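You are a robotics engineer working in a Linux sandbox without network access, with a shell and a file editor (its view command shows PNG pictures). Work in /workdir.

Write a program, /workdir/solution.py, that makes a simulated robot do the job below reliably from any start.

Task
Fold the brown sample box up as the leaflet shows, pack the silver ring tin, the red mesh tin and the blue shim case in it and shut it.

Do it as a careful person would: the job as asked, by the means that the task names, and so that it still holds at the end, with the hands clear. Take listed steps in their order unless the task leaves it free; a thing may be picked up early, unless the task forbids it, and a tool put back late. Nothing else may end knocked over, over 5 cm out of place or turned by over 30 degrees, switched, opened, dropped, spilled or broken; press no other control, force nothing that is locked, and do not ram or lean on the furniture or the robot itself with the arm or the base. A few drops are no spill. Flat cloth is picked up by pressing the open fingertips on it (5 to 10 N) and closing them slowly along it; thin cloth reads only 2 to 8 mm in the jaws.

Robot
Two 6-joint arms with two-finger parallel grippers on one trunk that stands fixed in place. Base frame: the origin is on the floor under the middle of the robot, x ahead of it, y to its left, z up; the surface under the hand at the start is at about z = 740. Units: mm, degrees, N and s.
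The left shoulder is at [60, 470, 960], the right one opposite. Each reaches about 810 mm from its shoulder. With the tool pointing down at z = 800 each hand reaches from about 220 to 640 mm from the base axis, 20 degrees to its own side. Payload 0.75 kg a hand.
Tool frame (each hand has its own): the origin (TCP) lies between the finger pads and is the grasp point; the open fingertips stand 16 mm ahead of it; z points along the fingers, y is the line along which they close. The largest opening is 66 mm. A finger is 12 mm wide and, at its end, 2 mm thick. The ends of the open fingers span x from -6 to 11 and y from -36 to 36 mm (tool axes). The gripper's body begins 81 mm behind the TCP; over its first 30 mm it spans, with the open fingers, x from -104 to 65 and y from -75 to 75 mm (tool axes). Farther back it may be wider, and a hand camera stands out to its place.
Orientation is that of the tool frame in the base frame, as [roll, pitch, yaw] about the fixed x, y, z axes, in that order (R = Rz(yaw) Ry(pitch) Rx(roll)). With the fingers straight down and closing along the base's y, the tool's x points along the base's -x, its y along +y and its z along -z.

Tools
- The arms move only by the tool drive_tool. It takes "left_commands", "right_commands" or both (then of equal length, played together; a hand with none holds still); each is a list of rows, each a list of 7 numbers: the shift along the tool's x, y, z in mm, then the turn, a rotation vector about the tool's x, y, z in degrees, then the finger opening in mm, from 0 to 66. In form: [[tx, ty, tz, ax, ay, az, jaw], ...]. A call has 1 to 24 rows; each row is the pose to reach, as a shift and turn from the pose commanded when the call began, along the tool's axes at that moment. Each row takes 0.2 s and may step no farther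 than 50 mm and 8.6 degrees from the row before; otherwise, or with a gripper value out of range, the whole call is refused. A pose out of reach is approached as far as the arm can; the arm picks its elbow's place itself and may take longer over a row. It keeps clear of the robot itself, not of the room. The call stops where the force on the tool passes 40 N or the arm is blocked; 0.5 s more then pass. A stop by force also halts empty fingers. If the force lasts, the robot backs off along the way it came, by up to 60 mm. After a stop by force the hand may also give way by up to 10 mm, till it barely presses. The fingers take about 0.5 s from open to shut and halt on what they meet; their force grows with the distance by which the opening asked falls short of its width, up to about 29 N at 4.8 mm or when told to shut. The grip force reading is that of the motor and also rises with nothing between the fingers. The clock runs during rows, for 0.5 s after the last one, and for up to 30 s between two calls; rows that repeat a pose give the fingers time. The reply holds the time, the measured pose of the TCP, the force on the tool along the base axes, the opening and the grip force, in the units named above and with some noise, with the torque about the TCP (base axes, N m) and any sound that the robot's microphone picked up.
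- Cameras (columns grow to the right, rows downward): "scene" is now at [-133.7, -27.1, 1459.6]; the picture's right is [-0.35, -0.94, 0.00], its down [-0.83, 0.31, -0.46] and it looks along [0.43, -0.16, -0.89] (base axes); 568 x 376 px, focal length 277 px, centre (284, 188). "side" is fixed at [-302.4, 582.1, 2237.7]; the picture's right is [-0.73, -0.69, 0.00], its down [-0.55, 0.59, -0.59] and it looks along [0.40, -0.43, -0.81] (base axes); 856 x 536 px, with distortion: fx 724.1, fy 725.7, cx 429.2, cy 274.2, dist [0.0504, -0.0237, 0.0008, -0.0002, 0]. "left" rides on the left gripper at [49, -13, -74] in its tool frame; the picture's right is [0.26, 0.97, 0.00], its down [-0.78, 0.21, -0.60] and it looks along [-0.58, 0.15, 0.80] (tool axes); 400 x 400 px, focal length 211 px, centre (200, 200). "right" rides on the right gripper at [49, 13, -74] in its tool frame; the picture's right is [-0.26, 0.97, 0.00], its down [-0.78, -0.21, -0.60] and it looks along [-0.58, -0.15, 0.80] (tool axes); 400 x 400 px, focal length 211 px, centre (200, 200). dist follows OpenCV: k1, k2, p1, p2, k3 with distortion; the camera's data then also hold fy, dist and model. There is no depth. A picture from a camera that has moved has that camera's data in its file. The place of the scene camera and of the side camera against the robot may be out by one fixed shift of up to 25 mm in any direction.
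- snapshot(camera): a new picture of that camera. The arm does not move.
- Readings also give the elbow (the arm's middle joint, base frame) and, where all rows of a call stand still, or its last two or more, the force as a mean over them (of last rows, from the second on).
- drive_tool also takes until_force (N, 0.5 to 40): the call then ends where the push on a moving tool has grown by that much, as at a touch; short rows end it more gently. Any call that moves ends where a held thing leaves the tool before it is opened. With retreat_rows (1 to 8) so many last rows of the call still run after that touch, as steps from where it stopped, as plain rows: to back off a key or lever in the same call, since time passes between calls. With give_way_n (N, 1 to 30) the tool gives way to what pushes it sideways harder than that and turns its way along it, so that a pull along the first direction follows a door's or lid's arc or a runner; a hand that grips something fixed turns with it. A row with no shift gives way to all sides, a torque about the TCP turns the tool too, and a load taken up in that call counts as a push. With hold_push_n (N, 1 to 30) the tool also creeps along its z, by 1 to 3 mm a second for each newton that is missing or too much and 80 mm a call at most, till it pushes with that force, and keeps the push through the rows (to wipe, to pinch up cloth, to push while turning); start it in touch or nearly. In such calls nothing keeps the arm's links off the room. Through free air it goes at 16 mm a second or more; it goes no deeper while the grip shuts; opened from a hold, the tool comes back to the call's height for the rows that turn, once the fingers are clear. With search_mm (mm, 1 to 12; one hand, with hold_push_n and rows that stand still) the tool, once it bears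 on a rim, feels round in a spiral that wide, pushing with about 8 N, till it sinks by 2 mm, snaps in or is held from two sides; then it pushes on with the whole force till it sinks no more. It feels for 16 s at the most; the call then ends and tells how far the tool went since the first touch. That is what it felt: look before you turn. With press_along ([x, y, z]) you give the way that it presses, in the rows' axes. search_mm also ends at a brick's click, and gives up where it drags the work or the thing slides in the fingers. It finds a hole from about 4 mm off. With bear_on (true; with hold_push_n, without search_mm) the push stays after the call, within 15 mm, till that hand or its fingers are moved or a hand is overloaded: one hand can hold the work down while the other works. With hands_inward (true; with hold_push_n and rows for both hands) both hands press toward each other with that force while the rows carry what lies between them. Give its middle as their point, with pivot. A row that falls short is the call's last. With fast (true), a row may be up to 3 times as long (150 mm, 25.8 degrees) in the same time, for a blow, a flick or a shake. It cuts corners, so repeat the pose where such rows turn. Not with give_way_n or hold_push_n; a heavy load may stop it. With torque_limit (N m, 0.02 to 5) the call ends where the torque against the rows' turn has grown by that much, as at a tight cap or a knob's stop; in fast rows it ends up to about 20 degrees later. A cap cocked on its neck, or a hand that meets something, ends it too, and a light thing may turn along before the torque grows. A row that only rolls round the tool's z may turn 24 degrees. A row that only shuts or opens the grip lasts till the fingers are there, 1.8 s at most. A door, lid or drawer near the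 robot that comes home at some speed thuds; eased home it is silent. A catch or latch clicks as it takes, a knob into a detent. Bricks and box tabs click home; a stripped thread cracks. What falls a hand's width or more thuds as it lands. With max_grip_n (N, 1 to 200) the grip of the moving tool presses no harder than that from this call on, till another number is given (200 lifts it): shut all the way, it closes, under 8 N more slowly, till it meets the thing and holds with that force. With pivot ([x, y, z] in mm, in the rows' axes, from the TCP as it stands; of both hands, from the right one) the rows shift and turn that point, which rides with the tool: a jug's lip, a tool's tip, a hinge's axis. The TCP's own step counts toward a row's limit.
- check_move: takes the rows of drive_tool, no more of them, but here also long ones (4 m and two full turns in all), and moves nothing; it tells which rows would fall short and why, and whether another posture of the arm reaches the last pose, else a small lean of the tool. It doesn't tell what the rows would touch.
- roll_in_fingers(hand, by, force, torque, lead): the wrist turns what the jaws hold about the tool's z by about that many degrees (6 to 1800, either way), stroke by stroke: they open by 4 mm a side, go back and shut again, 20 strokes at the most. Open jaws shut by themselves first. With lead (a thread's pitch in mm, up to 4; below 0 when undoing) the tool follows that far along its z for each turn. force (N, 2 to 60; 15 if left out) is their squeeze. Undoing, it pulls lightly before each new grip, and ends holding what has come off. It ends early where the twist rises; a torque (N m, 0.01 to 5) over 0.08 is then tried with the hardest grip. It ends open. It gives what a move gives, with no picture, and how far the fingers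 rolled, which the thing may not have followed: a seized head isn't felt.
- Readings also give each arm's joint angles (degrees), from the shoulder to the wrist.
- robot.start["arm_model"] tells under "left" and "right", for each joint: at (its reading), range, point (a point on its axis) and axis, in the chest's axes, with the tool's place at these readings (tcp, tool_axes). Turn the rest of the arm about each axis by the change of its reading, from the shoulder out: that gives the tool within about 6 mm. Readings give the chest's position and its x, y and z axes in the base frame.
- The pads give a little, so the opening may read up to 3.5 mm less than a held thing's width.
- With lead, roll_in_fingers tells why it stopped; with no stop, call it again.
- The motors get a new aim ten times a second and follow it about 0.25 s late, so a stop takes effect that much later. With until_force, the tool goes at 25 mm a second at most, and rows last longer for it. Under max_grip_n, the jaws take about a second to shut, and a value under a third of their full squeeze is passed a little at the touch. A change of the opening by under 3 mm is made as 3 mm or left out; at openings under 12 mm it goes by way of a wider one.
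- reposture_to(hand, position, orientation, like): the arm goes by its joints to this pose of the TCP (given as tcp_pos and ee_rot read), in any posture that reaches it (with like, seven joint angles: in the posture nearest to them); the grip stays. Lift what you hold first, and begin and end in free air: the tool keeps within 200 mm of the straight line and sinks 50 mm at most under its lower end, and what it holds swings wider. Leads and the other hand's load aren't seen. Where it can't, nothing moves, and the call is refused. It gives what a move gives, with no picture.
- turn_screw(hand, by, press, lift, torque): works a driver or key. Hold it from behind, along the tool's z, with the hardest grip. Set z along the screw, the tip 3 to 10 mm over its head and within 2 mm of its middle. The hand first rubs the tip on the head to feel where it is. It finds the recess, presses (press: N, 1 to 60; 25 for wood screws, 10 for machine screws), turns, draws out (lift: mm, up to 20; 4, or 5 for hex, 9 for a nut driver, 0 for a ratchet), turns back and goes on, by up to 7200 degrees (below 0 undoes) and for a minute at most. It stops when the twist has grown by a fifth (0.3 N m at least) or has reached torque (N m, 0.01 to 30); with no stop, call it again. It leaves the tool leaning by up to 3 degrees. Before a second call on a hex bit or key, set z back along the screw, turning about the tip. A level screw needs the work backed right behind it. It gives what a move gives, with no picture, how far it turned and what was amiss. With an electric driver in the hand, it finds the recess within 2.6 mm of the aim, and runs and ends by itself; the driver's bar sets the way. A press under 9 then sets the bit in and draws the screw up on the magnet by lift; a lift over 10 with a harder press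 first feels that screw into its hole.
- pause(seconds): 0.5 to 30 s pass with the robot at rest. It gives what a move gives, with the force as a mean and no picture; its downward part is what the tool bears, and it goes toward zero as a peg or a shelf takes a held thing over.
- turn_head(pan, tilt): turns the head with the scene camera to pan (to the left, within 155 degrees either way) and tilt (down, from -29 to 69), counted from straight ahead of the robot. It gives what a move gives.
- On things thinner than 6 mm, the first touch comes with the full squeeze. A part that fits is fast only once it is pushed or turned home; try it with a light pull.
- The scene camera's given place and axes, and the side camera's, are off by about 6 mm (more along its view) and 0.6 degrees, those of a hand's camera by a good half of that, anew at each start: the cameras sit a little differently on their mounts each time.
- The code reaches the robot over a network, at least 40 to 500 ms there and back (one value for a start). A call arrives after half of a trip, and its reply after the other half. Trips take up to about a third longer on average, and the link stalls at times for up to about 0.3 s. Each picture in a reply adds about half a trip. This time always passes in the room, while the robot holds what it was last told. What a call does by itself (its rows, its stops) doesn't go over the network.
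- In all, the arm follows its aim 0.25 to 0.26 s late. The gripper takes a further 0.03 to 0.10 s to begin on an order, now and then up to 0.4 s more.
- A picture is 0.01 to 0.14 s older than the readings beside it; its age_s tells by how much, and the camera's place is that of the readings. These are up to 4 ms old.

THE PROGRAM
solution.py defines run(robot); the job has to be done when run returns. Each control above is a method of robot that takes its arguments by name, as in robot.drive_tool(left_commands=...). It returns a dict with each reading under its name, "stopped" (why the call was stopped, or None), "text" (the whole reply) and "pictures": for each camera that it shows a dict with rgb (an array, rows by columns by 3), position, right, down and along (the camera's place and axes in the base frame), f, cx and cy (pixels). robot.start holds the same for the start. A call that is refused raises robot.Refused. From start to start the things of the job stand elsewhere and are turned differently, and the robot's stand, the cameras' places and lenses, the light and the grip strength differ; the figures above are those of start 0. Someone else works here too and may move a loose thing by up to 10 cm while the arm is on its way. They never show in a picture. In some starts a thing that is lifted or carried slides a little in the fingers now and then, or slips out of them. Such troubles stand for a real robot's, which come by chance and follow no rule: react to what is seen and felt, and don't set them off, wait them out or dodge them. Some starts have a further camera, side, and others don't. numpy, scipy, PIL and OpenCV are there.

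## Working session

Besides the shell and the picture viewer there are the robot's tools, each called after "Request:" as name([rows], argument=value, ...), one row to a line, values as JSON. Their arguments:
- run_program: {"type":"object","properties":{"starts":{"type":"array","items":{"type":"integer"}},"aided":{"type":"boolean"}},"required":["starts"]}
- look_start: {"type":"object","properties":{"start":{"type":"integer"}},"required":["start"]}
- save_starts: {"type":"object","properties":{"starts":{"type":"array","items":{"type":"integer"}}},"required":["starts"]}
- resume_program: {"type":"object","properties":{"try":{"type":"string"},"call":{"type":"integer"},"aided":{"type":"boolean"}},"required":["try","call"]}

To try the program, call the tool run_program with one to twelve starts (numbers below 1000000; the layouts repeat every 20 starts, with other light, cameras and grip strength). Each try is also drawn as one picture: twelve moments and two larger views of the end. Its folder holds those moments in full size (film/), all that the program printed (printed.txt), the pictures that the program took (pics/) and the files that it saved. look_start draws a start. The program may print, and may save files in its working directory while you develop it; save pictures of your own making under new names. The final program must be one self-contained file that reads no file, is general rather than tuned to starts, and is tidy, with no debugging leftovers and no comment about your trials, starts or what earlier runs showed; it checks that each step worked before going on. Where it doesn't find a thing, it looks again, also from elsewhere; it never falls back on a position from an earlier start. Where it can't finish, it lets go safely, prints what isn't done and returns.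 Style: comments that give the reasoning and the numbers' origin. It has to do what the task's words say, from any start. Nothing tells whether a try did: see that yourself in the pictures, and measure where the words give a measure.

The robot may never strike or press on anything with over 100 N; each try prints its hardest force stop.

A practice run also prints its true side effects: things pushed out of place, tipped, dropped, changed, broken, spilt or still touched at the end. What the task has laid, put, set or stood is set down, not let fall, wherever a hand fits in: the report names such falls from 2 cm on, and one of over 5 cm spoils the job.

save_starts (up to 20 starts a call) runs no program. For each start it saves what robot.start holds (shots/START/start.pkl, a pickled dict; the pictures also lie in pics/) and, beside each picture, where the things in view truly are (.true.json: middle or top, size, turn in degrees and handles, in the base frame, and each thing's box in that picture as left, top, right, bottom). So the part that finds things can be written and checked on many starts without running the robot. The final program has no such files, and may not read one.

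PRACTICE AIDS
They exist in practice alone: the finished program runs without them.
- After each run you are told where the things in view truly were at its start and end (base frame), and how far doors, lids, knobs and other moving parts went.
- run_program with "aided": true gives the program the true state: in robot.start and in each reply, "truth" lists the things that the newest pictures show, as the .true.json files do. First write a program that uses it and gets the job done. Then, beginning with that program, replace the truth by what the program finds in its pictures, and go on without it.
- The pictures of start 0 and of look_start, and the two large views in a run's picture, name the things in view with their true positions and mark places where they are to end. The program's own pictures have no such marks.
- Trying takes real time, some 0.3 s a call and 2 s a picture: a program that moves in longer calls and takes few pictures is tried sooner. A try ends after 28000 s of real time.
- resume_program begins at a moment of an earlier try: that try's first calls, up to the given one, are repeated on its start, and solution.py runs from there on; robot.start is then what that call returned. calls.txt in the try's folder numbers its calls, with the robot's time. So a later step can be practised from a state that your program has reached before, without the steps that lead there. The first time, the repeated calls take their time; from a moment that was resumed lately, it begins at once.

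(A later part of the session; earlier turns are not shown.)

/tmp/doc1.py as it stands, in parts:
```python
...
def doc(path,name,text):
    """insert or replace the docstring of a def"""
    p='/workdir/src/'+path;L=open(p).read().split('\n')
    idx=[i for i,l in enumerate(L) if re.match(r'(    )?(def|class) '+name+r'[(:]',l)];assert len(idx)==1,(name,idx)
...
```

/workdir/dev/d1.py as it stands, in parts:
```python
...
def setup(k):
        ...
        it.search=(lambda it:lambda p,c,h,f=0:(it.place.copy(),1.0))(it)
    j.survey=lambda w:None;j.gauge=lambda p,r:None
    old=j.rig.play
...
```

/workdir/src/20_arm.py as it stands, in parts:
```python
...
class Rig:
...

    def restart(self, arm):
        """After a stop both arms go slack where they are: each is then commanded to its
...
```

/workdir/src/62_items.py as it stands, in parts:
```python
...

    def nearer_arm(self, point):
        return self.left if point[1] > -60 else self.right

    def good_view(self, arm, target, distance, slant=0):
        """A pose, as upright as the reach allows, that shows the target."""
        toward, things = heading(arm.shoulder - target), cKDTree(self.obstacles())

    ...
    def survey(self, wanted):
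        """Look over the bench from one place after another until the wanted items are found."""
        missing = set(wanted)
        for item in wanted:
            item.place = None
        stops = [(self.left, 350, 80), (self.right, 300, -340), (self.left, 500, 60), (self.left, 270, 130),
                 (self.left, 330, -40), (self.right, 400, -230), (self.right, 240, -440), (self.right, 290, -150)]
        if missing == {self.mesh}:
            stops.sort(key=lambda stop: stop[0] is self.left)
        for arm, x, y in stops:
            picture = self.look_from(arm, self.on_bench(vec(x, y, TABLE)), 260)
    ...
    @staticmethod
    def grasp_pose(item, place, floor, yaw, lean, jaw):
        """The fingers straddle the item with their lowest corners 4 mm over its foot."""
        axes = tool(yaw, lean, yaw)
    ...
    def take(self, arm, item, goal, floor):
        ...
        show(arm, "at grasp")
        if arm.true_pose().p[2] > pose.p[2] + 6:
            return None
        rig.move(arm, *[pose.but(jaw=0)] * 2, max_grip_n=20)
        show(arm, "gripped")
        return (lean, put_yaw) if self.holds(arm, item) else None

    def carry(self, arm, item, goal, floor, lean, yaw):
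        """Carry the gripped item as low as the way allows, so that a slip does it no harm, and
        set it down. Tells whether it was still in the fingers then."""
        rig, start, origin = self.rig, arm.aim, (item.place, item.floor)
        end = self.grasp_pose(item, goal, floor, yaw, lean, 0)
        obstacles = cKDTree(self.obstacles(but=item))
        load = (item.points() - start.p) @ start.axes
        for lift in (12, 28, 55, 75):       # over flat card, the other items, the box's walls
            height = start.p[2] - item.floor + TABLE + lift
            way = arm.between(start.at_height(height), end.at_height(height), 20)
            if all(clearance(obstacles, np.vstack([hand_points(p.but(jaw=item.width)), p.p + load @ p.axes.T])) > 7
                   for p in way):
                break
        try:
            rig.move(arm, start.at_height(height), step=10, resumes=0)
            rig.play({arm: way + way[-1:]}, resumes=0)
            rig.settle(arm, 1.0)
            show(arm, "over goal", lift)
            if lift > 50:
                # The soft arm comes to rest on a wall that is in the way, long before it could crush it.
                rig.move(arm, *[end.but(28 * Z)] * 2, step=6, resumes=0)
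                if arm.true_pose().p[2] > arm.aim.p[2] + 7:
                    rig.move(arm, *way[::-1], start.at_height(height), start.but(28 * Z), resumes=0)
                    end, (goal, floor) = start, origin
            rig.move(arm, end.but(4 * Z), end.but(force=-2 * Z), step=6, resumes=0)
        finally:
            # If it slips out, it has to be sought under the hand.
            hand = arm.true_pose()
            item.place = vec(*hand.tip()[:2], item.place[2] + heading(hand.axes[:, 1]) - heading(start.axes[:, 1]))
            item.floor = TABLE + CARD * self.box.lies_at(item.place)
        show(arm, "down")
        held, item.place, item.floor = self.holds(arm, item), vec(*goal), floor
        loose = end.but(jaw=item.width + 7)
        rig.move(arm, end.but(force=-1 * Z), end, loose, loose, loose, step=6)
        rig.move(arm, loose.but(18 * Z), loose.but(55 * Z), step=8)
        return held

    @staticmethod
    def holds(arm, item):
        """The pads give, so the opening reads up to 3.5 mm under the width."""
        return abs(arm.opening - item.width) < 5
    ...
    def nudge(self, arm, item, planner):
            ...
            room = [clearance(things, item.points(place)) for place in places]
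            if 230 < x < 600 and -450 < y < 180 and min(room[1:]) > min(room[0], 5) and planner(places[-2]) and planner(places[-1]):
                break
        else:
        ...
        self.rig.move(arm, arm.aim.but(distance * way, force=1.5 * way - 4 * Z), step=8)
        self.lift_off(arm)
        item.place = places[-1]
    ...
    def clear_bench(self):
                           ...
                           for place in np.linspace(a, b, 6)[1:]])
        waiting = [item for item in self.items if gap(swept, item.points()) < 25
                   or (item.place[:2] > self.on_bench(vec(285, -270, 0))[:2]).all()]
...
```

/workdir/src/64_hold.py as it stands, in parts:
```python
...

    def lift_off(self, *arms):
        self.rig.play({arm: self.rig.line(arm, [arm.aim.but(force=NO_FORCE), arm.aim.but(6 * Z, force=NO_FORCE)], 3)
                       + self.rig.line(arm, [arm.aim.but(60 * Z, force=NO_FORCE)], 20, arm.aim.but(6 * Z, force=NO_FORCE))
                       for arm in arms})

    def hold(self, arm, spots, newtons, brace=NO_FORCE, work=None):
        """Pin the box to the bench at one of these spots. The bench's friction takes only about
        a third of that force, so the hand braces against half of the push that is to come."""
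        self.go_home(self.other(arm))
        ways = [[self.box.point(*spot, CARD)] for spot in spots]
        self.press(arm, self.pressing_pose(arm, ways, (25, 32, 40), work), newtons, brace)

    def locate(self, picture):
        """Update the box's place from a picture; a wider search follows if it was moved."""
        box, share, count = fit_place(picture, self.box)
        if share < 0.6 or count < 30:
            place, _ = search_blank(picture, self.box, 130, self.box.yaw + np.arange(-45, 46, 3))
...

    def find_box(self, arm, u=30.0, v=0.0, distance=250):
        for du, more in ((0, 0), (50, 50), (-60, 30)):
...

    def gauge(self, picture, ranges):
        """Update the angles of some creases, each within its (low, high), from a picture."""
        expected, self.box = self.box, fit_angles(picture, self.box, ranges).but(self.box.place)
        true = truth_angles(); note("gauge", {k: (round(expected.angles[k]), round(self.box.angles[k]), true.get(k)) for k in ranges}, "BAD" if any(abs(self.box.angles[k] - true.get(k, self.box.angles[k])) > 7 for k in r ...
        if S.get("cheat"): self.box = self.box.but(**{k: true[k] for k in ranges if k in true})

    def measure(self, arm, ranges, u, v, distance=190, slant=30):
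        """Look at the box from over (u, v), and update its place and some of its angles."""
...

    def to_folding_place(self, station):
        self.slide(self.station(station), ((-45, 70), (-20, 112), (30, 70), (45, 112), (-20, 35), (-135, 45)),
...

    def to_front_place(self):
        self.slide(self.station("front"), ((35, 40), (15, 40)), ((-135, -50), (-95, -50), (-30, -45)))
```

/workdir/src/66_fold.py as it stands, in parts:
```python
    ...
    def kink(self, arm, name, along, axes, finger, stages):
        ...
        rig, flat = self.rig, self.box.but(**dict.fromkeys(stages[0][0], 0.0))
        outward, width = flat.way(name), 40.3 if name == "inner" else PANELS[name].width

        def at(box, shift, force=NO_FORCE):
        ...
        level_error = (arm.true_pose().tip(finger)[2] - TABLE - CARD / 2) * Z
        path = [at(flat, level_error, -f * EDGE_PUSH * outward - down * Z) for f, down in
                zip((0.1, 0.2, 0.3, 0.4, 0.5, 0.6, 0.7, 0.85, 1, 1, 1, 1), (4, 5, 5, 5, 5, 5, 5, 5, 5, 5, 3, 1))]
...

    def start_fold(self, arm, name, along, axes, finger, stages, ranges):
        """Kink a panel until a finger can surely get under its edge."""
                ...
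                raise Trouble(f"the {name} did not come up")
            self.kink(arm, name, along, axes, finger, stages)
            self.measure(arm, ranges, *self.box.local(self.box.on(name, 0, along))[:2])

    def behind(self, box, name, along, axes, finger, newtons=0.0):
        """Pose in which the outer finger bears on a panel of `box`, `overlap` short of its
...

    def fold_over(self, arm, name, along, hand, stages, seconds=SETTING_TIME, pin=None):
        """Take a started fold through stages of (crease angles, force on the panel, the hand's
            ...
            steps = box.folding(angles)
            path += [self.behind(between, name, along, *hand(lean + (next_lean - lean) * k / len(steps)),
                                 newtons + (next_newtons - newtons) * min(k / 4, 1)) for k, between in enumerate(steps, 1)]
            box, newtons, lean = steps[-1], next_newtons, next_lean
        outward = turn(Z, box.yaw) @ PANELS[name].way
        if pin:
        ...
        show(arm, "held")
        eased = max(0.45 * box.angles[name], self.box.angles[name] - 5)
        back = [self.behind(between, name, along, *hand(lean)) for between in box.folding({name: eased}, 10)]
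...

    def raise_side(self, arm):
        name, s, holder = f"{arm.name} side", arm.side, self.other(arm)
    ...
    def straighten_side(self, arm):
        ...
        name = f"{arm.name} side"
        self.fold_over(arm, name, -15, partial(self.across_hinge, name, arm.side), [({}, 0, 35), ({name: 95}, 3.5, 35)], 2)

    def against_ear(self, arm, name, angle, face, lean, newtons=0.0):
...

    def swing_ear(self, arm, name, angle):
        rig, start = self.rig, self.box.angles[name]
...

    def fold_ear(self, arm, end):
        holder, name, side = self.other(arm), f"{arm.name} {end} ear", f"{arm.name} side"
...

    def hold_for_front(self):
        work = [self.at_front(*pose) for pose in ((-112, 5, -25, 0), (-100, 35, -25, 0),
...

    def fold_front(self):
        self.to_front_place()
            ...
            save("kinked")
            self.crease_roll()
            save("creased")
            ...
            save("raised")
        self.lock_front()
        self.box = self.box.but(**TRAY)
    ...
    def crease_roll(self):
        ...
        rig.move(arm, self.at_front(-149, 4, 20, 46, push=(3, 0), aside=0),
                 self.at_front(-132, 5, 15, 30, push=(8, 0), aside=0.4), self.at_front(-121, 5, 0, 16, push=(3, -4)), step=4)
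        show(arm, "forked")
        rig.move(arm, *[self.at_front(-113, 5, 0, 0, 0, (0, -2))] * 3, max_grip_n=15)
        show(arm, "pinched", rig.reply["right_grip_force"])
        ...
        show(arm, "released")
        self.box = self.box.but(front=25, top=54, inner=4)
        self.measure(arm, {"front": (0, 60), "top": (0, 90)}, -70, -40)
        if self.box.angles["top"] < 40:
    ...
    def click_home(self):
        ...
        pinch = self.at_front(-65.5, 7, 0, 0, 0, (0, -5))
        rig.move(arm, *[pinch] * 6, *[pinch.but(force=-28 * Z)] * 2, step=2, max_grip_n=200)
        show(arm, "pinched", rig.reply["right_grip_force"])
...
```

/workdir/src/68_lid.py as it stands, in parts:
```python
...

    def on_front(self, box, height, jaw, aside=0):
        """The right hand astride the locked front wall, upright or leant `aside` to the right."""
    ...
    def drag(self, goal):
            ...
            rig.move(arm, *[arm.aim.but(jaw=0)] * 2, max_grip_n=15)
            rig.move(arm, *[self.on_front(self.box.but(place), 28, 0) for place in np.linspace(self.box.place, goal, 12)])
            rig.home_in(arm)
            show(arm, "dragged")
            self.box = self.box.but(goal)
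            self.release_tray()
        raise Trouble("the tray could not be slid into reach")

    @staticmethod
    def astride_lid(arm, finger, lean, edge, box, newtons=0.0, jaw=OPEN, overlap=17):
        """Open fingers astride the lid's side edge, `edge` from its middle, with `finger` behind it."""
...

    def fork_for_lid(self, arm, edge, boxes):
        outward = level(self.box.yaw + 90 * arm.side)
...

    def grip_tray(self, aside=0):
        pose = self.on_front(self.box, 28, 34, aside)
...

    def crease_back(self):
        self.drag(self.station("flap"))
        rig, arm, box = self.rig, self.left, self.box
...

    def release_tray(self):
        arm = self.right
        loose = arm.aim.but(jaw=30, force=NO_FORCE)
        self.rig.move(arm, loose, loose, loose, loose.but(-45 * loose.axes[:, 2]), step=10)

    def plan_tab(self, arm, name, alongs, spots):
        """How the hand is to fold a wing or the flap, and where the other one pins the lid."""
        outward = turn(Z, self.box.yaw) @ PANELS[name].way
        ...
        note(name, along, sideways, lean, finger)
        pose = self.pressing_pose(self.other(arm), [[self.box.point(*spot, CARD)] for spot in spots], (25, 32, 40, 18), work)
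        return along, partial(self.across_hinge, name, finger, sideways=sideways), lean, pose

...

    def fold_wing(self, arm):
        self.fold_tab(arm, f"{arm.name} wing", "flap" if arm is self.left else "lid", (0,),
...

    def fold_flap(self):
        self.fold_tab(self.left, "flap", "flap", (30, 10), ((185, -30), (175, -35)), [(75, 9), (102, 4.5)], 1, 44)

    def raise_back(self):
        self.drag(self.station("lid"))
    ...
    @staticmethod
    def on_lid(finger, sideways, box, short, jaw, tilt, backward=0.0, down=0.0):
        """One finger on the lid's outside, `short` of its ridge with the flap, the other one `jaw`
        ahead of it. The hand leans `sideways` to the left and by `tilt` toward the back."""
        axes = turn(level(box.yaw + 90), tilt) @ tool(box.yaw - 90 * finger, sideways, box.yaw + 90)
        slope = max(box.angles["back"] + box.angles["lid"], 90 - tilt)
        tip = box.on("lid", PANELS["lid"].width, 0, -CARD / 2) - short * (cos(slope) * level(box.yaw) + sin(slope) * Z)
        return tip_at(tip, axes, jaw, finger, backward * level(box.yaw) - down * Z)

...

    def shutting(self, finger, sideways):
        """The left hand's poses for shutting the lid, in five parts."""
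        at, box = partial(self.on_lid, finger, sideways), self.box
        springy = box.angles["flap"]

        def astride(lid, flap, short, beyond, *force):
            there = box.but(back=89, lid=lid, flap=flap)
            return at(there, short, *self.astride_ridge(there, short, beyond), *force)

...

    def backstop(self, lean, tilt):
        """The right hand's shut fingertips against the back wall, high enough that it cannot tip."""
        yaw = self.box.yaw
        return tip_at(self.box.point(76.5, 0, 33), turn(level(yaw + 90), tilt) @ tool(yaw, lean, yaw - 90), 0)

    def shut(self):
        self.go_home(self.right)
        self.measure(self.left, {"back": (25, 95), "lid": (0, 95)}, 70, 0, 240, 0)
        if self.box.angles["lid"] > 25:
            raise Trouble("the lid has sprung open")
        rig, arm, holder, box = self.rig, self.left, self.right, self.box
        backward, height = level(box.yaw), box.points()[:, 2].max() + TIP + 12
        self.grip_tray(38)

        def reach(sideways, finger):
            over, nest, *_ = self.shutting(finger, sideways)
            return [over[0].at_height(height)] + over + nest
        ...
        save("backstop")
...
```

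```bash
cd /workdir && cat > /tmp/e3.py <<'E'
exec(open('/tmp/doc1.py').read())
f='62_items.py'
doc(f,'nearer_arm','The arm that serves this point; the right one reaches a little less far toward the middle for the leaflet.')
sub(f,'''        """The arm that serves this point; the right one reaches a little less far toward the middle for the
        leaflet."""
''','''        """The arm that serves this point of the bench."""
''') if 'the\n        leaflet."""' in open('/workdir/src/'+f).read() else doc(f,'nearer_arm','The arm that serves this point of the bench.')
doc(f,'good_view','A pose that shows the target, leaning as nearly by `slant` as the reach allows.')
doc(f,'obstacles','Points over the items and over what stands up of the box; the origin keeps the set from being empty.')
sub(f,"        stops = [(self.left, 350, 80)","        # Together these views cover all of the bench that the hands can reach.\n        stops = [(self.left, 350, 80)")
sub(f,'''        if missing == {self.mesh}:
            stops.sort(key=lambda stop: stop[0] is self.left)
''','''        if len(wanted) == 1 and last is not None:
            stops.sort(key=lambda stop: np.hypot(*(stop[1:] - last[:2])))
''')
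sub(f,'''        """Look over the bench from one place after another until the wanted items are found."""
        missing = set(wanted)
''','''        """Look over the bench from one place after another until the wanted items are found;
        for a single one, first where it was last."""
        missing, last = list(wanted), wanted[0].place
''')
doc(f,'grasps',"""(cost, yaw, the wrist's roll) of the ways to hold the item there that are in reach and keep
clear. Room for the fingers counts most, then the joints' margin.""")
sub(f,'''        if arm.true_pose().p[2] > pose.p[2] + 6:
            return None
''','''        if arm.true_pose().p[2] > pose.p[2] + 6:        # a finger has come down on it
            return None
''')
sub(f,'''        rig.move(arm, *[pose.but(jaw=0)] * 2, max_grip_n=20)
''','''        # 20 N is many times what its weight needs, and spares the thin walls the full squeeze.
        rig.move(arm, *[pose.but(jaw=0)] * 2, max_grip_n=20)
''')
method(f,'carry','''
    def carry(self, arm, item, goal, floor, lean, yaw):
        """Carry the gripped item as low as the way allows, so that a slip does it no harm, and set
        it down; if something is in the way, where it came from. Tells whether it was still in the
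        fingers then."""
        rig, start, origin = self.rig, arm.aim, (item.place, item.floor)
        end = self.grasp_pose(item, goal, floor, yaw, lean, 0)
        obstacles = cKDTree(self.obstacles(but=item))
        load = (item.points() - start.p) @ start.axes
        for lift in (12, 28, 55, 75):       # over flat card, the other items, the box's walls
            height = start.p[2] - item.floor + TABLE + lift
            way = arm.between(start.at_height(height), end.at_height(height), 20)
            if all(clearance(obstacles, np.vstack([hand_points(p.but(jaw=item.width)), p.p + load @ p.axes.T])) > 7
                   for p in way):
                break
        blocked = True
        with suppress(Stopped):
            rig.move(arm, start.at_height(height), step=10, resumes=0)
            rig.play({arm: way + way[-1:]}, resumes=0)
            rig.settle(arm, 1.0)
            show(arm, "over goal", lift)
            if lift > 50:
                # The soft arm comes to rest on a wall that is in the way, long before it could crush it.
                rig.move(arm, *[end.but(28 * Z)] * 2, step=6, resumes=0)
            blocked = arm.true_pose().p[2] > arm.aim.p[2] + 7
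        with suppress(Stopped):
            if blocked and self.holds(arm, item):
                end, (goal, floor) = start, origin
                rig.move(arm, arm.aim.at_height(height), start.at_height(height), resumes=0)
            if self.holds(arm, item):
                rig.move(arm, end.but(4 * Z), end.but(force=-2 * Z), step=6, resumes=0)
        show(arm, "down")
        if not self.holds(arm, item):
            # It has slipped out, and is to be sought under the hand.
            hand = arm.true_pose()
            item.place = vec(*hand.tip()[:2], item.place[2] + heading(hand.axes[:, 1]) - heading(start.axes[:, 1]))
            item.floor = TABLE + CARD * self.box.lies_at(item.place)
            return False
        item.place, item.floor = vec(*goal), floor
        loose = end.but(jaw=item.width + 7)
        rig.move(arm, end.but(force=-1 * Z), end, loose, loose, loose, step=6)
        rig.move(arm, loose.but(18 * Z), loose.but(55 * Z), step=8)
        return True
''')
sub(f,'''            if 230 < x < 600 and -450 < y < 180 and min(room[1:]) > min(room[0], 5) and planner(places[-2]) and planner(places[-1]):
''','''            on_bench = 230 < x < 600 and -450 < y < 180
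            if on_bench and min(room[1:]) > min(room[0], 5) and planner(places[-2]) and planner(places[-1]):
''')
sub(f,'''        waiting = [item for item''','''        # Ahead of (285, -270) an item is under the hands as they work round the box.
        waiting = [item for item''')
doc(f,'pack','Set an item in its berth, the box having been looked at anew.')

f='64_hold.py'
doc(f,'press','Stand the fingertips on something and push down on it, and sideways by `brace`.')
method(f,'lift_off','''
    def lift_off(self, *arms):
        """Ease the push first, so that the fingertips drag nothing along as they rise."""
        paths = {}
        for arm in arms:
            eased = arm.aim.but(force=NO_FORCE)
            paths[arm] = self.rig.line(arm, [eased, eased.but(6 * Z)], 3)
            paths[arm] += arm.between(eased.but(6 * Z), eased.but(60 * Z), 20)
        self.rig.play(paths)

    def let_go(self, holder):
        """Clear both hands from the box, the one that holds it down last."""
        self.go_home(self.other(holder))
        self.lift_off(holder)
        self.go_home(holder)
''')
method('66_fold.py','let_go','')
doc(f,'locate',"""Update the box's place from a picture; a wider search follows if it was moved. Tells whether
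half of the expected outline, and 30 of its points, bear the place out.""")
doc(f,'find_box',"Look at the box, from up to three places, and update its place.")
method(f,'gauge','''
    def gauge(self, picture, ranges):
        """Update the angles of some creases, each within its (low, high), from a picture."""
        expected = self.box  # dev
        self.box = fit_angles(picture, self.box, ranges).but(self.box.place)
        true = truth_angles(); note("gauge", {k: (round(expected.angles[k]), round(self.box.angles[k]), true.get(k)) for k in ranges}, "BAD" if any(abs(self.box.angles[k] - true.get(k, self.box.angles[k])) > 7 for k in ranges) else "")
''')
doc(f,'measure',"""Look at the box from over (u, v), and update its place and some of its angles. From straight
above, a wall that leans in looks much like one that leans out; hence the slant.""")
doc(f,'slide',"""Slide the box under two fingertips, which grip the card better than the bench does. Each hand
takes the first of its spots (u, v) that is flat card and leaves it room. A slide lands within about 5 mm and 2 degrees;
the hands can work on a box that is up to 14 mm and 5 degrees off its station.""")
doc(f,'to_folding_place','Slide the box with one fingertip on its left half and one on the right of its lid.')
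doc(f,'to_front_place','Slide the box, its sides being up, by its base and its front wall.')

f='66_fold.py'
doc(f,'kink',"""Start a fold on flat card. No fingertip fits under it, so one is stood on the bench, pushed
against the cut edge and swung up: friction takes the edge along. A stage holds the angles to which the creases bend and the
lifting force that takes (a crease's 0.2 N m over the panel's width).""")
sub(f,'''        outward, width = flat.way(name), 40.3 if name == "inner" else PANELS[name].width
''','''        # The inner wall is taken between its tabs, where it is 3 mm narrower.
        outward, width = flat.way(name), PANELS[name].width - 3 * (name == "inner")
''')
sub(f,'''        path = [at(flat, level_error, -f * EDGE_PUSH''','''        # The push builds up while the tip is kept down, so that it cannot ride up onto the card.
        path = [at(flat, level_error, -f * EDGE_PUSH''')
doc(f,'start_fold','Kink a panel until its edge is 13 mm up, so that a finger can surely get under it.')
sub(f,'''            self.kink(arm, name, along, axes, finger, stages)
''','''            self.kink(arm, name, along, axes, finger, stages)
''')
doc(f,'fold_over',"""Take a started fold through stages of (crease angles, force on the panel, the hand's lean),
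and hold it at the last while the creases set. They spring back by two fifths, so a wall has to go to about 140 degrees to stay
upright. `hand` gives the axes and the finger for a lean. `pin` is what holds the box down, if that has to wait until the finger is in place.""")
sub(f,'''        eased = max(0.45''','''        # The finger follows the panel back, so that it does not flick the box away.
        eased = max(0.45''')
doc(f,'raise_side',"""Fold up the side wall on this arm's side. At 68 degrees or more its ears lie flat enough to be
swung in; it is stood quite upright after that.""")
sub(f,'''        self.fold_over(arm, name, -15, partial(self.across_hinge, name, arm.side), [({}, 0, 35), ({name: 95}, 3.5, 35)], 2)
''','''        hand = partial(self.across_hinge, name, arm.side)
        self.fold_over(arm, name, -15, hand, [({}, 0, 35), ({name: 95}, 3.5, 35)], 2)
''')
doc(f,'swing_ear','Sweep an ear round to this angle, from a little outside where it stands, and hold it there.')
doc(f,'fold_ear',"""Fold in the front or back ear on this arm's side; held at 138 degrees, it rests at about 84. The
side has to stand at 80 degrees or more afterwards, or the front wall would push it out and not roll over the ears.""")
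doc(f,'hold_for_front',"Pin the base with the left hand, clear of all that the right one is going to do.")
doc(f,'fold_front',"""The front wall, its narrow top and the inner wall form a strip that only curls if it is lifted by its
end. So the top is creased first, while the wall is still low; then the wall is raised, and the rest rolled over the ears.""")
doc(f,'crease_roll',"""Fork the lifted end of the strip, pinch it at its narrow top and tip the hand inward, which creases
the top; then lift the pinch to start the front wall's own crease. The places follow that curling strip, from the inner wall's edge (u = -159) to the top (-112).""")
sub(f,'''                 self.at_front(-132, 5, 15, 30, push=(8, 0), aside=0.4), self.at_front(-121, 5, 0, 16, push=(3, -4)), step=4)
''','''                 self.at_front(-132, 5, 15, 30, push=(8, 0), aside=0.4),
                 self.at_front(-121, 5, 0, 16, push=(3, -4)), step=4)
''')
sub(f,'''        self.box = self.box.but(front=25, top=54, inner=4)
''','''        self.box = self.box.but(front=25, top=54, inner=4)      # what these holds leave once sprung back
''')
doc(f,'lock_front',"""Roll the inner wall down over the ears between the two fingers, in stages of (crease angles, the outer
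finger's gap, the push), and lock it. The tabs' click is the sign that they are home.""")
sub(f,'''        rig.move(arm, *[pinch] * 6, *[pinch.but(force=-28 * Z)] * 2''','''        # The shut fingers meet at u = -65.5, midway between the two walls.
        rig.move(arm, *[pinch] * 6, *[pinch.but(force=-28 * Z)] * 2''')
E
python3 /tmp/e3.py && ./build.sh && sed -n 1,8p src/62_items.py
```

```text
    # ---- finding, lifting and setting down the items

    def nearer_arm(self, point):
        """The arm that serves this point of the bench."""
        return self.left if point[1] > -60 else self.right

    def good_view(self, arm, target, distance, slant=0):
        """A pose that shows the target, leaning as nearly by `slant` as the reach allows."""
```

```bash
cd /workdir && cat > /tmp/e4.py <<'E'
exec(open('/tmp/doc1.py').read())
f='68_lid.py'
sub(f,'''    def astride_lid(arm, finger, lean, edge, box, newtons=0.0, jaw=OPEN, overlap=17):''','''    def astride_lid(arm, finger, lean, edge, box, newtons=0.0, jaw=OPEN, overlap=17):''')
doc(f,'drag','Take the tray by its locked front wall and slide it to a place, within the same limits as a slide.')
sub(f,'''            rig.move(arm, *[self.on_front(self.box.but(place), 28, 0) for place in np.linspace(self.box.place, goal, 12)])
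''','''            places = np.linspace(self.box.place, goal, 12)
            rig.move(arm, *[self.on_front(self.box.but(place), 28, 0) for place in places])
''')
doc(f,'fork_for_lid','Chooses how the hand is to take the lid through these states of the box; gives the function for its poses.')
doc(f,'grip_tray',"Hold the tray by its front wall with the right hand; leant aside, that leaves the left one more room.")
method(f,'release_tray','')
sub(f,'''    def crease_back(self):
''','''    def release_tray(self):
        arm = self.right
        loose = arm.aim.but(jaw=30, force=NO_FORCE)
        self.rig.move(arm, loose, loose, loose, loose.but(-45 * loose.axes[:, 2]), step=10)

    def crease_back(self):
''')
doc(f,'crease_back',"""Fold the back wall up and lay it back. The right hand rocks the tray up by 10 degrees about its
front edge, which lifts the lid off the bench for a finger to get under it. The crease then keeps the lid about 12 degrees up, so that a
finger also gets under the wings and the flap, which are too narrow to be kinked by friction.""")
sub(f,'''        pose = self.pressing_pose(self.other(arm), [[self.box.point(*spot, CARD)] for spot in spots], (25, 32, 40, 18), work)
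''','''        ways = [[self.box.point(*spot, CARD)] for spot in spots]
        pose = self.pressing_pose(self.other(arm), ways, (25, 32, 40, 18), work)
''')
doc(f,'fold_wing',"A wing has to rest at 86 degrees or more to pass inside the side wall; held at 154, it rests at about 94.")
doc(f,'fold_flap',"""The lid has no catch: the flap holds it shut by springing against the inner wall. So the flap is folded
only briefly, to rest at about 60 degrees; from 80 on it would not press at all.""")
doc(f,'raise_back',"Hold the back wall upright until it keeps about 47 degrees: open enough for packing, and easy to shut.")
doc(f,'shutting',"""The left hand's poses for shutting the lid, in five parts: one finger brings the lid over, the other
one closes on the flap so that the ridge between them is nested, the lid is lowered to 66 degrees, where the flap's edge is just over the front wall, the flap is bent
square, and it is tucked in behind the wall.""")
sub(f,'''        def astride(lid, flap, short, beyond, *force):
''','''        def astride(lid, flap, short, beyond, *force):
            """Pose for these angles, fingers' places and (backward, down) force."""
''')
method(f,'shut','''
    def shut(self):
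        """The left hand shuts the lid. The right one first holds the tray, then stands behind the
        back wall and takes the push that tucks the flap in."""
        self.go_home(self.right)
        self.measure(self.left, {"back": (25, 95), "lid": (0, 95)}, 70, 0, 240, 0)
        if self.box.angles["lid"] > 25:
            raise Trouble("the lid has sprung open")
        rig, arm, holder, box = self.rig, self.left, self.right, self.box
        backward, height = level(box.yaw), box.points()[:, 2].max() + TIP + 12
        self.grip_tray(38)

        def reach(sideways):
            over, nest, *_ = self.shutting(sideways)
            return [over[0].at_height(height)] + over + nest
        (sideways,), _ = self.choose(arm, product((20, 26, 30)), reach)
        over, nest, lower, bend, tuck = self.shutting(sideways)
        note("ridge", sideways)
        self.travel(arm, over[0], height, step=12)
        rig.move(arm, *over)
        show(arm, "over")
        rig.move(arm, *nest)
        show(arm, "nested")
        self.release_tray()
        self.go_home(holder)
        show(arm, "alone")
        rig.move(arm, *lower)
        show(arm, "lower")
        self.box = box.but(back=89, lid=66)
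        _, (stop,) = self.choose(holder, product((35, 42), (15, 20)), self.backstop, lower[-1:] + bend + tuck)
        self.travel(holder, stop.but(12 * backward - 50 * stop.axes[:, 2]), TABLE + 90)
        rig.move(holder, stop.but(12 * backward), stop.but(1 * backward), step=8)
        rig.settle(holder)
        show(holder, "backstop")
        save("backstop")

        def against_stop(poses, step):
            """The backstop answers three fifths of the push; the bench's and the joints' friction do the rest."""
            path = rig.line(arm, poses, step)
            rig.play({arm: path, holder: [stop.but(force=-0.6 * (pose.force @ backward) * backward) for pose in path]})
        for poses in (bend, tuck):
            against_stop(poses, 5)
            show(arm, "tuck"), show(holder, "tuck")
            rig.home_in(holder)
            rig.home_in(arm)
            show(arm, "homed"), show(holder, "homed")
        # The finger on the flap opens out of the way, and the other one presses the lid down flush.
        at = partial(self.on_lid, sideways)
        entered, flush = box.but(back=88, lid=80), box.but(back=88, lid=92)
        against_stop([at(entered, 40, 50, -8, 0, 3), at(entered, 40, 62, 5, 0, 3), at(flush, 38, 62, 5, 0, 5)], 3)
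        show(arm, "pressed")
        rig.move(holder, stop.but(10 * backward))
        rig.pause(SETTING_TIME)
        self.lift_off(arm, holder)
        show(arm, "off")
        self.box = box.but(back=88, lid=90, flap=88)
        self.check_lid()

    def check_lid(self):
        """See that the lid lies within 8 degrees of level, once it has had time to spring up."""
        self.go_home(self.right)
        self.rig.pause(5)
        self.find_box(self.left, 0)
        self.measure(self.left, {"back": (35, 95), "lid": (30, 95)}, 0, 60, 220)
        if self.box.angles["back"] + self.box.angles["lid"] < 172:
            raise Trouble("the lid does not stay shut")
        self.go_home(self.left)
''')
sub(f,"def on_lid(finger, sideways, box","def on_lid(sideways, box")
sub(f,"tool(box.yaw - 90 * finger, sideways, box.yaw + 90)","tool(box.yaw - 90, sideways, box.yaw + 90)")
sub(f,"        return tip_at(tip, axes, jaw, finger, backward * level(box.yaw) - down * Z)","        return tip_at(tip, axes, jaw, 1, backward * level(box.yaw) - down * Z)")
sub(f,"def shutting(self, finger, sideways):","def shutting(self, sideways):")
sub(f,"partial(self.on_lid, finger, sideways), self.box","partial(self.on_lid, sideways), self.box")
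sub(f,"        return tip_at(self.box.point(76.5, 0, 33), turn(level(yaw + 90), tilt) @ tool(yaw, lean, yaw - 90), 0)","        return [tip_at(self.box.point(76.5, 0, 33), turn(level(yaw + 90), tilt) @ tool(yaw, lean, yaw - 90), 0)]")
doc(f,'backstop',"A path of one pose: the right hand's shut fingertips against the back wall, high enough that the box cannot tip.")
f='69_main.py'
method(f,'steps','''
    def steps(self):
        """The leaflet's steps in their order, each with what it achieves."""
        left, right = self.left, self.right
        return [("finding the box", self.calibrate),
                ("making room", self.clear_bench),
                *[(f"the {arm.name} side", self.raise_side, arm) for arm in (right, left)],
                *[(f"the {arm.name} {end} ear", self.fold_ear, arm, end)
                  for end in ("front", "back") for arm in (left, right)],
                ("the front wall", self.fold_front),
                ("the back wall's crease", self.crease_back),
                ("the left wing", self.fold_wing, left),
                ("the flap", self.fold_flap),
                ("the right wing", self.fold_wing, right),
                ("the back wall", self.raise_back),
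                *[(f"packing the {item.name}", self.pack, item) for item in self.items],
                ("shutting the lid", self.shut)]
''')
E
python3 /tmp/e4.py && printf '\n' >> src/66_fold.py && printf '\n' >> src/64_hold.py && ./build.sh && python3 dev/strip.py backup/standalone_067.py && awk 'length>120{print FNR": "length": "$0}' backup/standalone_067.py; grep -n -B3 -A1 -E "^ *# ----" backup/standalone_067.py | cut -c1-90 | grep -v '^--' | awk '{printf "%s\n",$0}' | sed -n 1,70p | cut -c1-60 | paste - - - - - | sed 's/  */ /g'
(python3 dev/mc.py 0 2 > /tmp/a1.txt 2>&1 & python3 dev/mc.py 15 17 > /tmp/a2.txt 2>&1; wait); cat /tmp/a1.txt /tmp/a2.txt | cut -c1-300
```

```text
1686: 123:                                  newtons + (next_newtons - newtons) * min(k / 4, 1)) for k, between in enumerate(steps, 1)]
31- """The robot ended a move early."""	32-	33-	34:# -------------------------------------------------------	35-
107- return x, information	108-	109-	110:# ------------------------------------------------------	111-
455- return Picture(shot["rgb"], Camera(vec(*shot["po	456-	457-	458:# ------------------------------------------------------	459-
631- return mask	632-	633-	634:# ------------------------------------------------------	635-
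935- return x[12:]	936-	937-	938:# ------------------------------------------------------	939-
1028- return max(found, key=lambda f: f[1])	1029-	1030-	1031:# -----------------------------------------------------	1032-
1059- self.case = Item("blue shim case", "blue", 40, 	1060- self.items = self.ring, self.mesh, self.case	1061-	1062: # ---- getting about	1063-
1171- camera = arm.camera(Pose(np.zeros(3), axes))	1172- return Pose(target - camera.position - distance	1173-	1174: # ---- finding the blank and calibrating on it	1175-
1244- # The first picture is out by as much at the be	1245- self.left.aside = self.right.aside = self.left.	1246-	1247: # ---- finding, lifting and setting down the items	1248-
1482- self.measure(self.nearer_arm(item.place), {}, 1	1483- self.shift_item(item, vec(*self.box.point(*item	1484-	1485: # ---- holding the box down, sliding it and looking	1486-
1606- self.slide(self.station("front"), ((35, 40), (1	1607-	1608-	1609: # ---- folding	1610-
1900- return rig.clicks > heard	1901-	1902-	1903: # ---- the lid	1904-
2158- raise Trouble("the lid does not stay shut")	2159- self.go_home(self.left)	2160-	2161: # ---- the whole job	2162-
seed 0 aside 49 sum 225651.72 | FAIL making room: the silver ring tin could not be set in its place ['clear_bench', 'shift_item'] [336. -91.  14.]
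seed 1 aside 3 sum 223726.41 | FAIL making room: the silver ring tin could not be set in its place ['clear_bench', 'shift_item'] [294. -82.   6.]
seed 15 aside -56 sum 217834.27 | FAIL making room: the silver ring tin could not be set in its place ['clear_bench', 'shift_item'] [ 394. -175.  -20.]
seed 16 aside 3 sum 220756.55 | FAIL making room: the silver ring tin could not be set in its place ['clear_bench', 'shift_item'] [ 366. -154.   -5.]
```

```bash
cd /workdir && python3 - <<'E'
import sys; sys.path.insert(0,'dev')
from ed import *
sub('dev/d1.py',"    j.survey=lambda w:None;","    j.holds=lambda a,i:True;j.survey=lambda w:None;")
for f in ('64_hold.py','66_fold.py'):
    s=open('src/'+f).read().rstrip('\n')+('\n\n' if f[1]=='4' else '\n');open('src/'+f,'w').write(s)
sub('66_fold.py','''            path += [self.behind(between, name, along, *hand(lean + (next_lean - lean) * k / len(steps)),
                                 newtons + (next_newtons - newtons) * min(k / 4, 1)) for k, between in enumerate(steps, 1)]
''','''            path += [self.behind(between, name, along, *hand(lean + (next_lean - lean) * k / len(steps)),
                                 newtons + (next_newtons - newtons) * min(k / 4, 1))
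                     for k, between in enumerate(steps, 1)]
''')
E
./build.sh; (python3 dev/mc.py 0 2 > /tmp/a1.txt 2>&1 & python3 dev/mc.py 15 17 > /tmp/a2.txt 2>&1; wait); cat /tmp/a1.txt /tmp/a2.txt | cut -c1-300
cat > dev/lint.py <<'E'
"""poor man's pyflakes: unused locals/imports/methods, undefined names, blank lines"""
import ast,sys,re,builtins
src=open(sys.argv[1]).read();T=ast.parse(src)
for f in ast.walk(T):
    if isinstance(f,ast.FunctionDef):
        st={n.id for n in ast.walk(f) if isinstance(n,ast.Name) and isinstance(n.ctx,ast.Store)}|{a.arg for a in f.args.args}
        ld={n.id for n in ast.walk(f) if isinstance(n,ast.Name) and isinstance(n.ctx,ast.Load)}
        u=st-ld-{'_'}
        if u: print('unused in',f.name,u)
        if len(re.findall(r'\b'+f.name+r'\b',src))<2: print('never called',f.name)
        if not ast.get_docstring(f) and f.end_lineno-f.lineno>4 and f.col_offset<=4 and f.name!='__init__': print('no doc',f.name)
names={n.id for n in ast.walk(T) if isinstance(n,ast.Name) and isinstance(n.ctx,ast.Load)}
defd={n.id for n in ast.walk(T) if isinstance(n,ast.Name) and isinstance(n.ctx,ast.Store)}|{n.name for n in ast.walk(T) if isinstance(n,(ast.FunctionDef,ast.ClassDef,ast.ExceptHandler))}|{n.arg for n in ast.walk(T) if isinstance(n,ast.arg)}
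imp={(a.asname or a.name) for n in ast.walk(T) if isinstance(n,(ast.Import,ast.ImportFrom)) for a in n.names}
print('undefined',names-defd-imp-set(dir(builtins)),'unused imports',imp-names)
top={t.id for n in T.body if isinstance(n,ast.Assign) for t in ast.walk(n.targets[0]) if isinstance(t,ast.Name)};print('unused consts',top-names)
for m in re.finditer(r'\n\n\n+ |\n\n\n\n|[ \t]+\n',src): print('blank',src[:m.start()].count('\n')+1)
for i,l in enumerate(src.split('\n')):
    if len(l)>120: print('long',i+1)
E
python3 dev/strip.py backup/standalone_067.py; python3 dev/lint.py backup/standalone_067.py
```

```text
seed 0 aside 49 sum 4874802.42
seed 1 aside 3 sum 5261897.68
seed 15 aside -56 sum 4895194.11
seed 16 aside 3 sum 4813772.52 | fold_wing>fold_tab:right wing>drag>travel r [ 27.  69.  70. 114.  -8.]
never called run
no doc run
unused in restart {'self'}
no doc residuals
unused in grasp_pose {'item'}
unused in behind {'self'}
unused in on_front {'self'}
undefined set() unused imports set()
unused consts set()
```

```bash
cd /workdir && python3 - <<'E'
import sys,re; sys.path.insert(0,'dev')
exec(open('/tmp/doc1.py').read())
sub('20_arm.py','    def restart(self, arm):','    @staticmethod\n    def restart(arm):')
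sub('66_fold.py','    def behind(self, box,','    @staticmethod\n    def behind(box,')
sub('68_lid.py','    def on_front(self, box,','    @staticmethod\n    def on_front(box,')
sub('62_items.py','def grasp_pose(item, place,','def grasp_pose(place,')
sub('62_items.py','self.grasp_pose(item, ','self.grasp_pose(',0)
sub('62_items.py','The fingers straddle the item with','The fingers straddle an item at this place with')
doc('69_main.py','run','Do the steps in turn; if one fails for good, the hands have let go and the rest is named.')
E
./build.sh; python3 dev/strip.py solution.py; python3 dev/lint.py solution.py; python3 dev/mc.py 0 1; cp solution.py backup/standalone_067.py; rm -rf backup/src_067; cp -r src backup/src_067
cp /tmp/doc1.py dev/doc1.py
cat > dev/stub.py <<'E'
import sys; sys.path.insert(0,'/workdir/dev')
from harness import *
def run(robot): whole(robot,tries=4)
E
```

```text
never called run
no doc residuals
undefined set() unused imports set()
unused consts set()
seed 0 aside 49 sum 4874802.42
```

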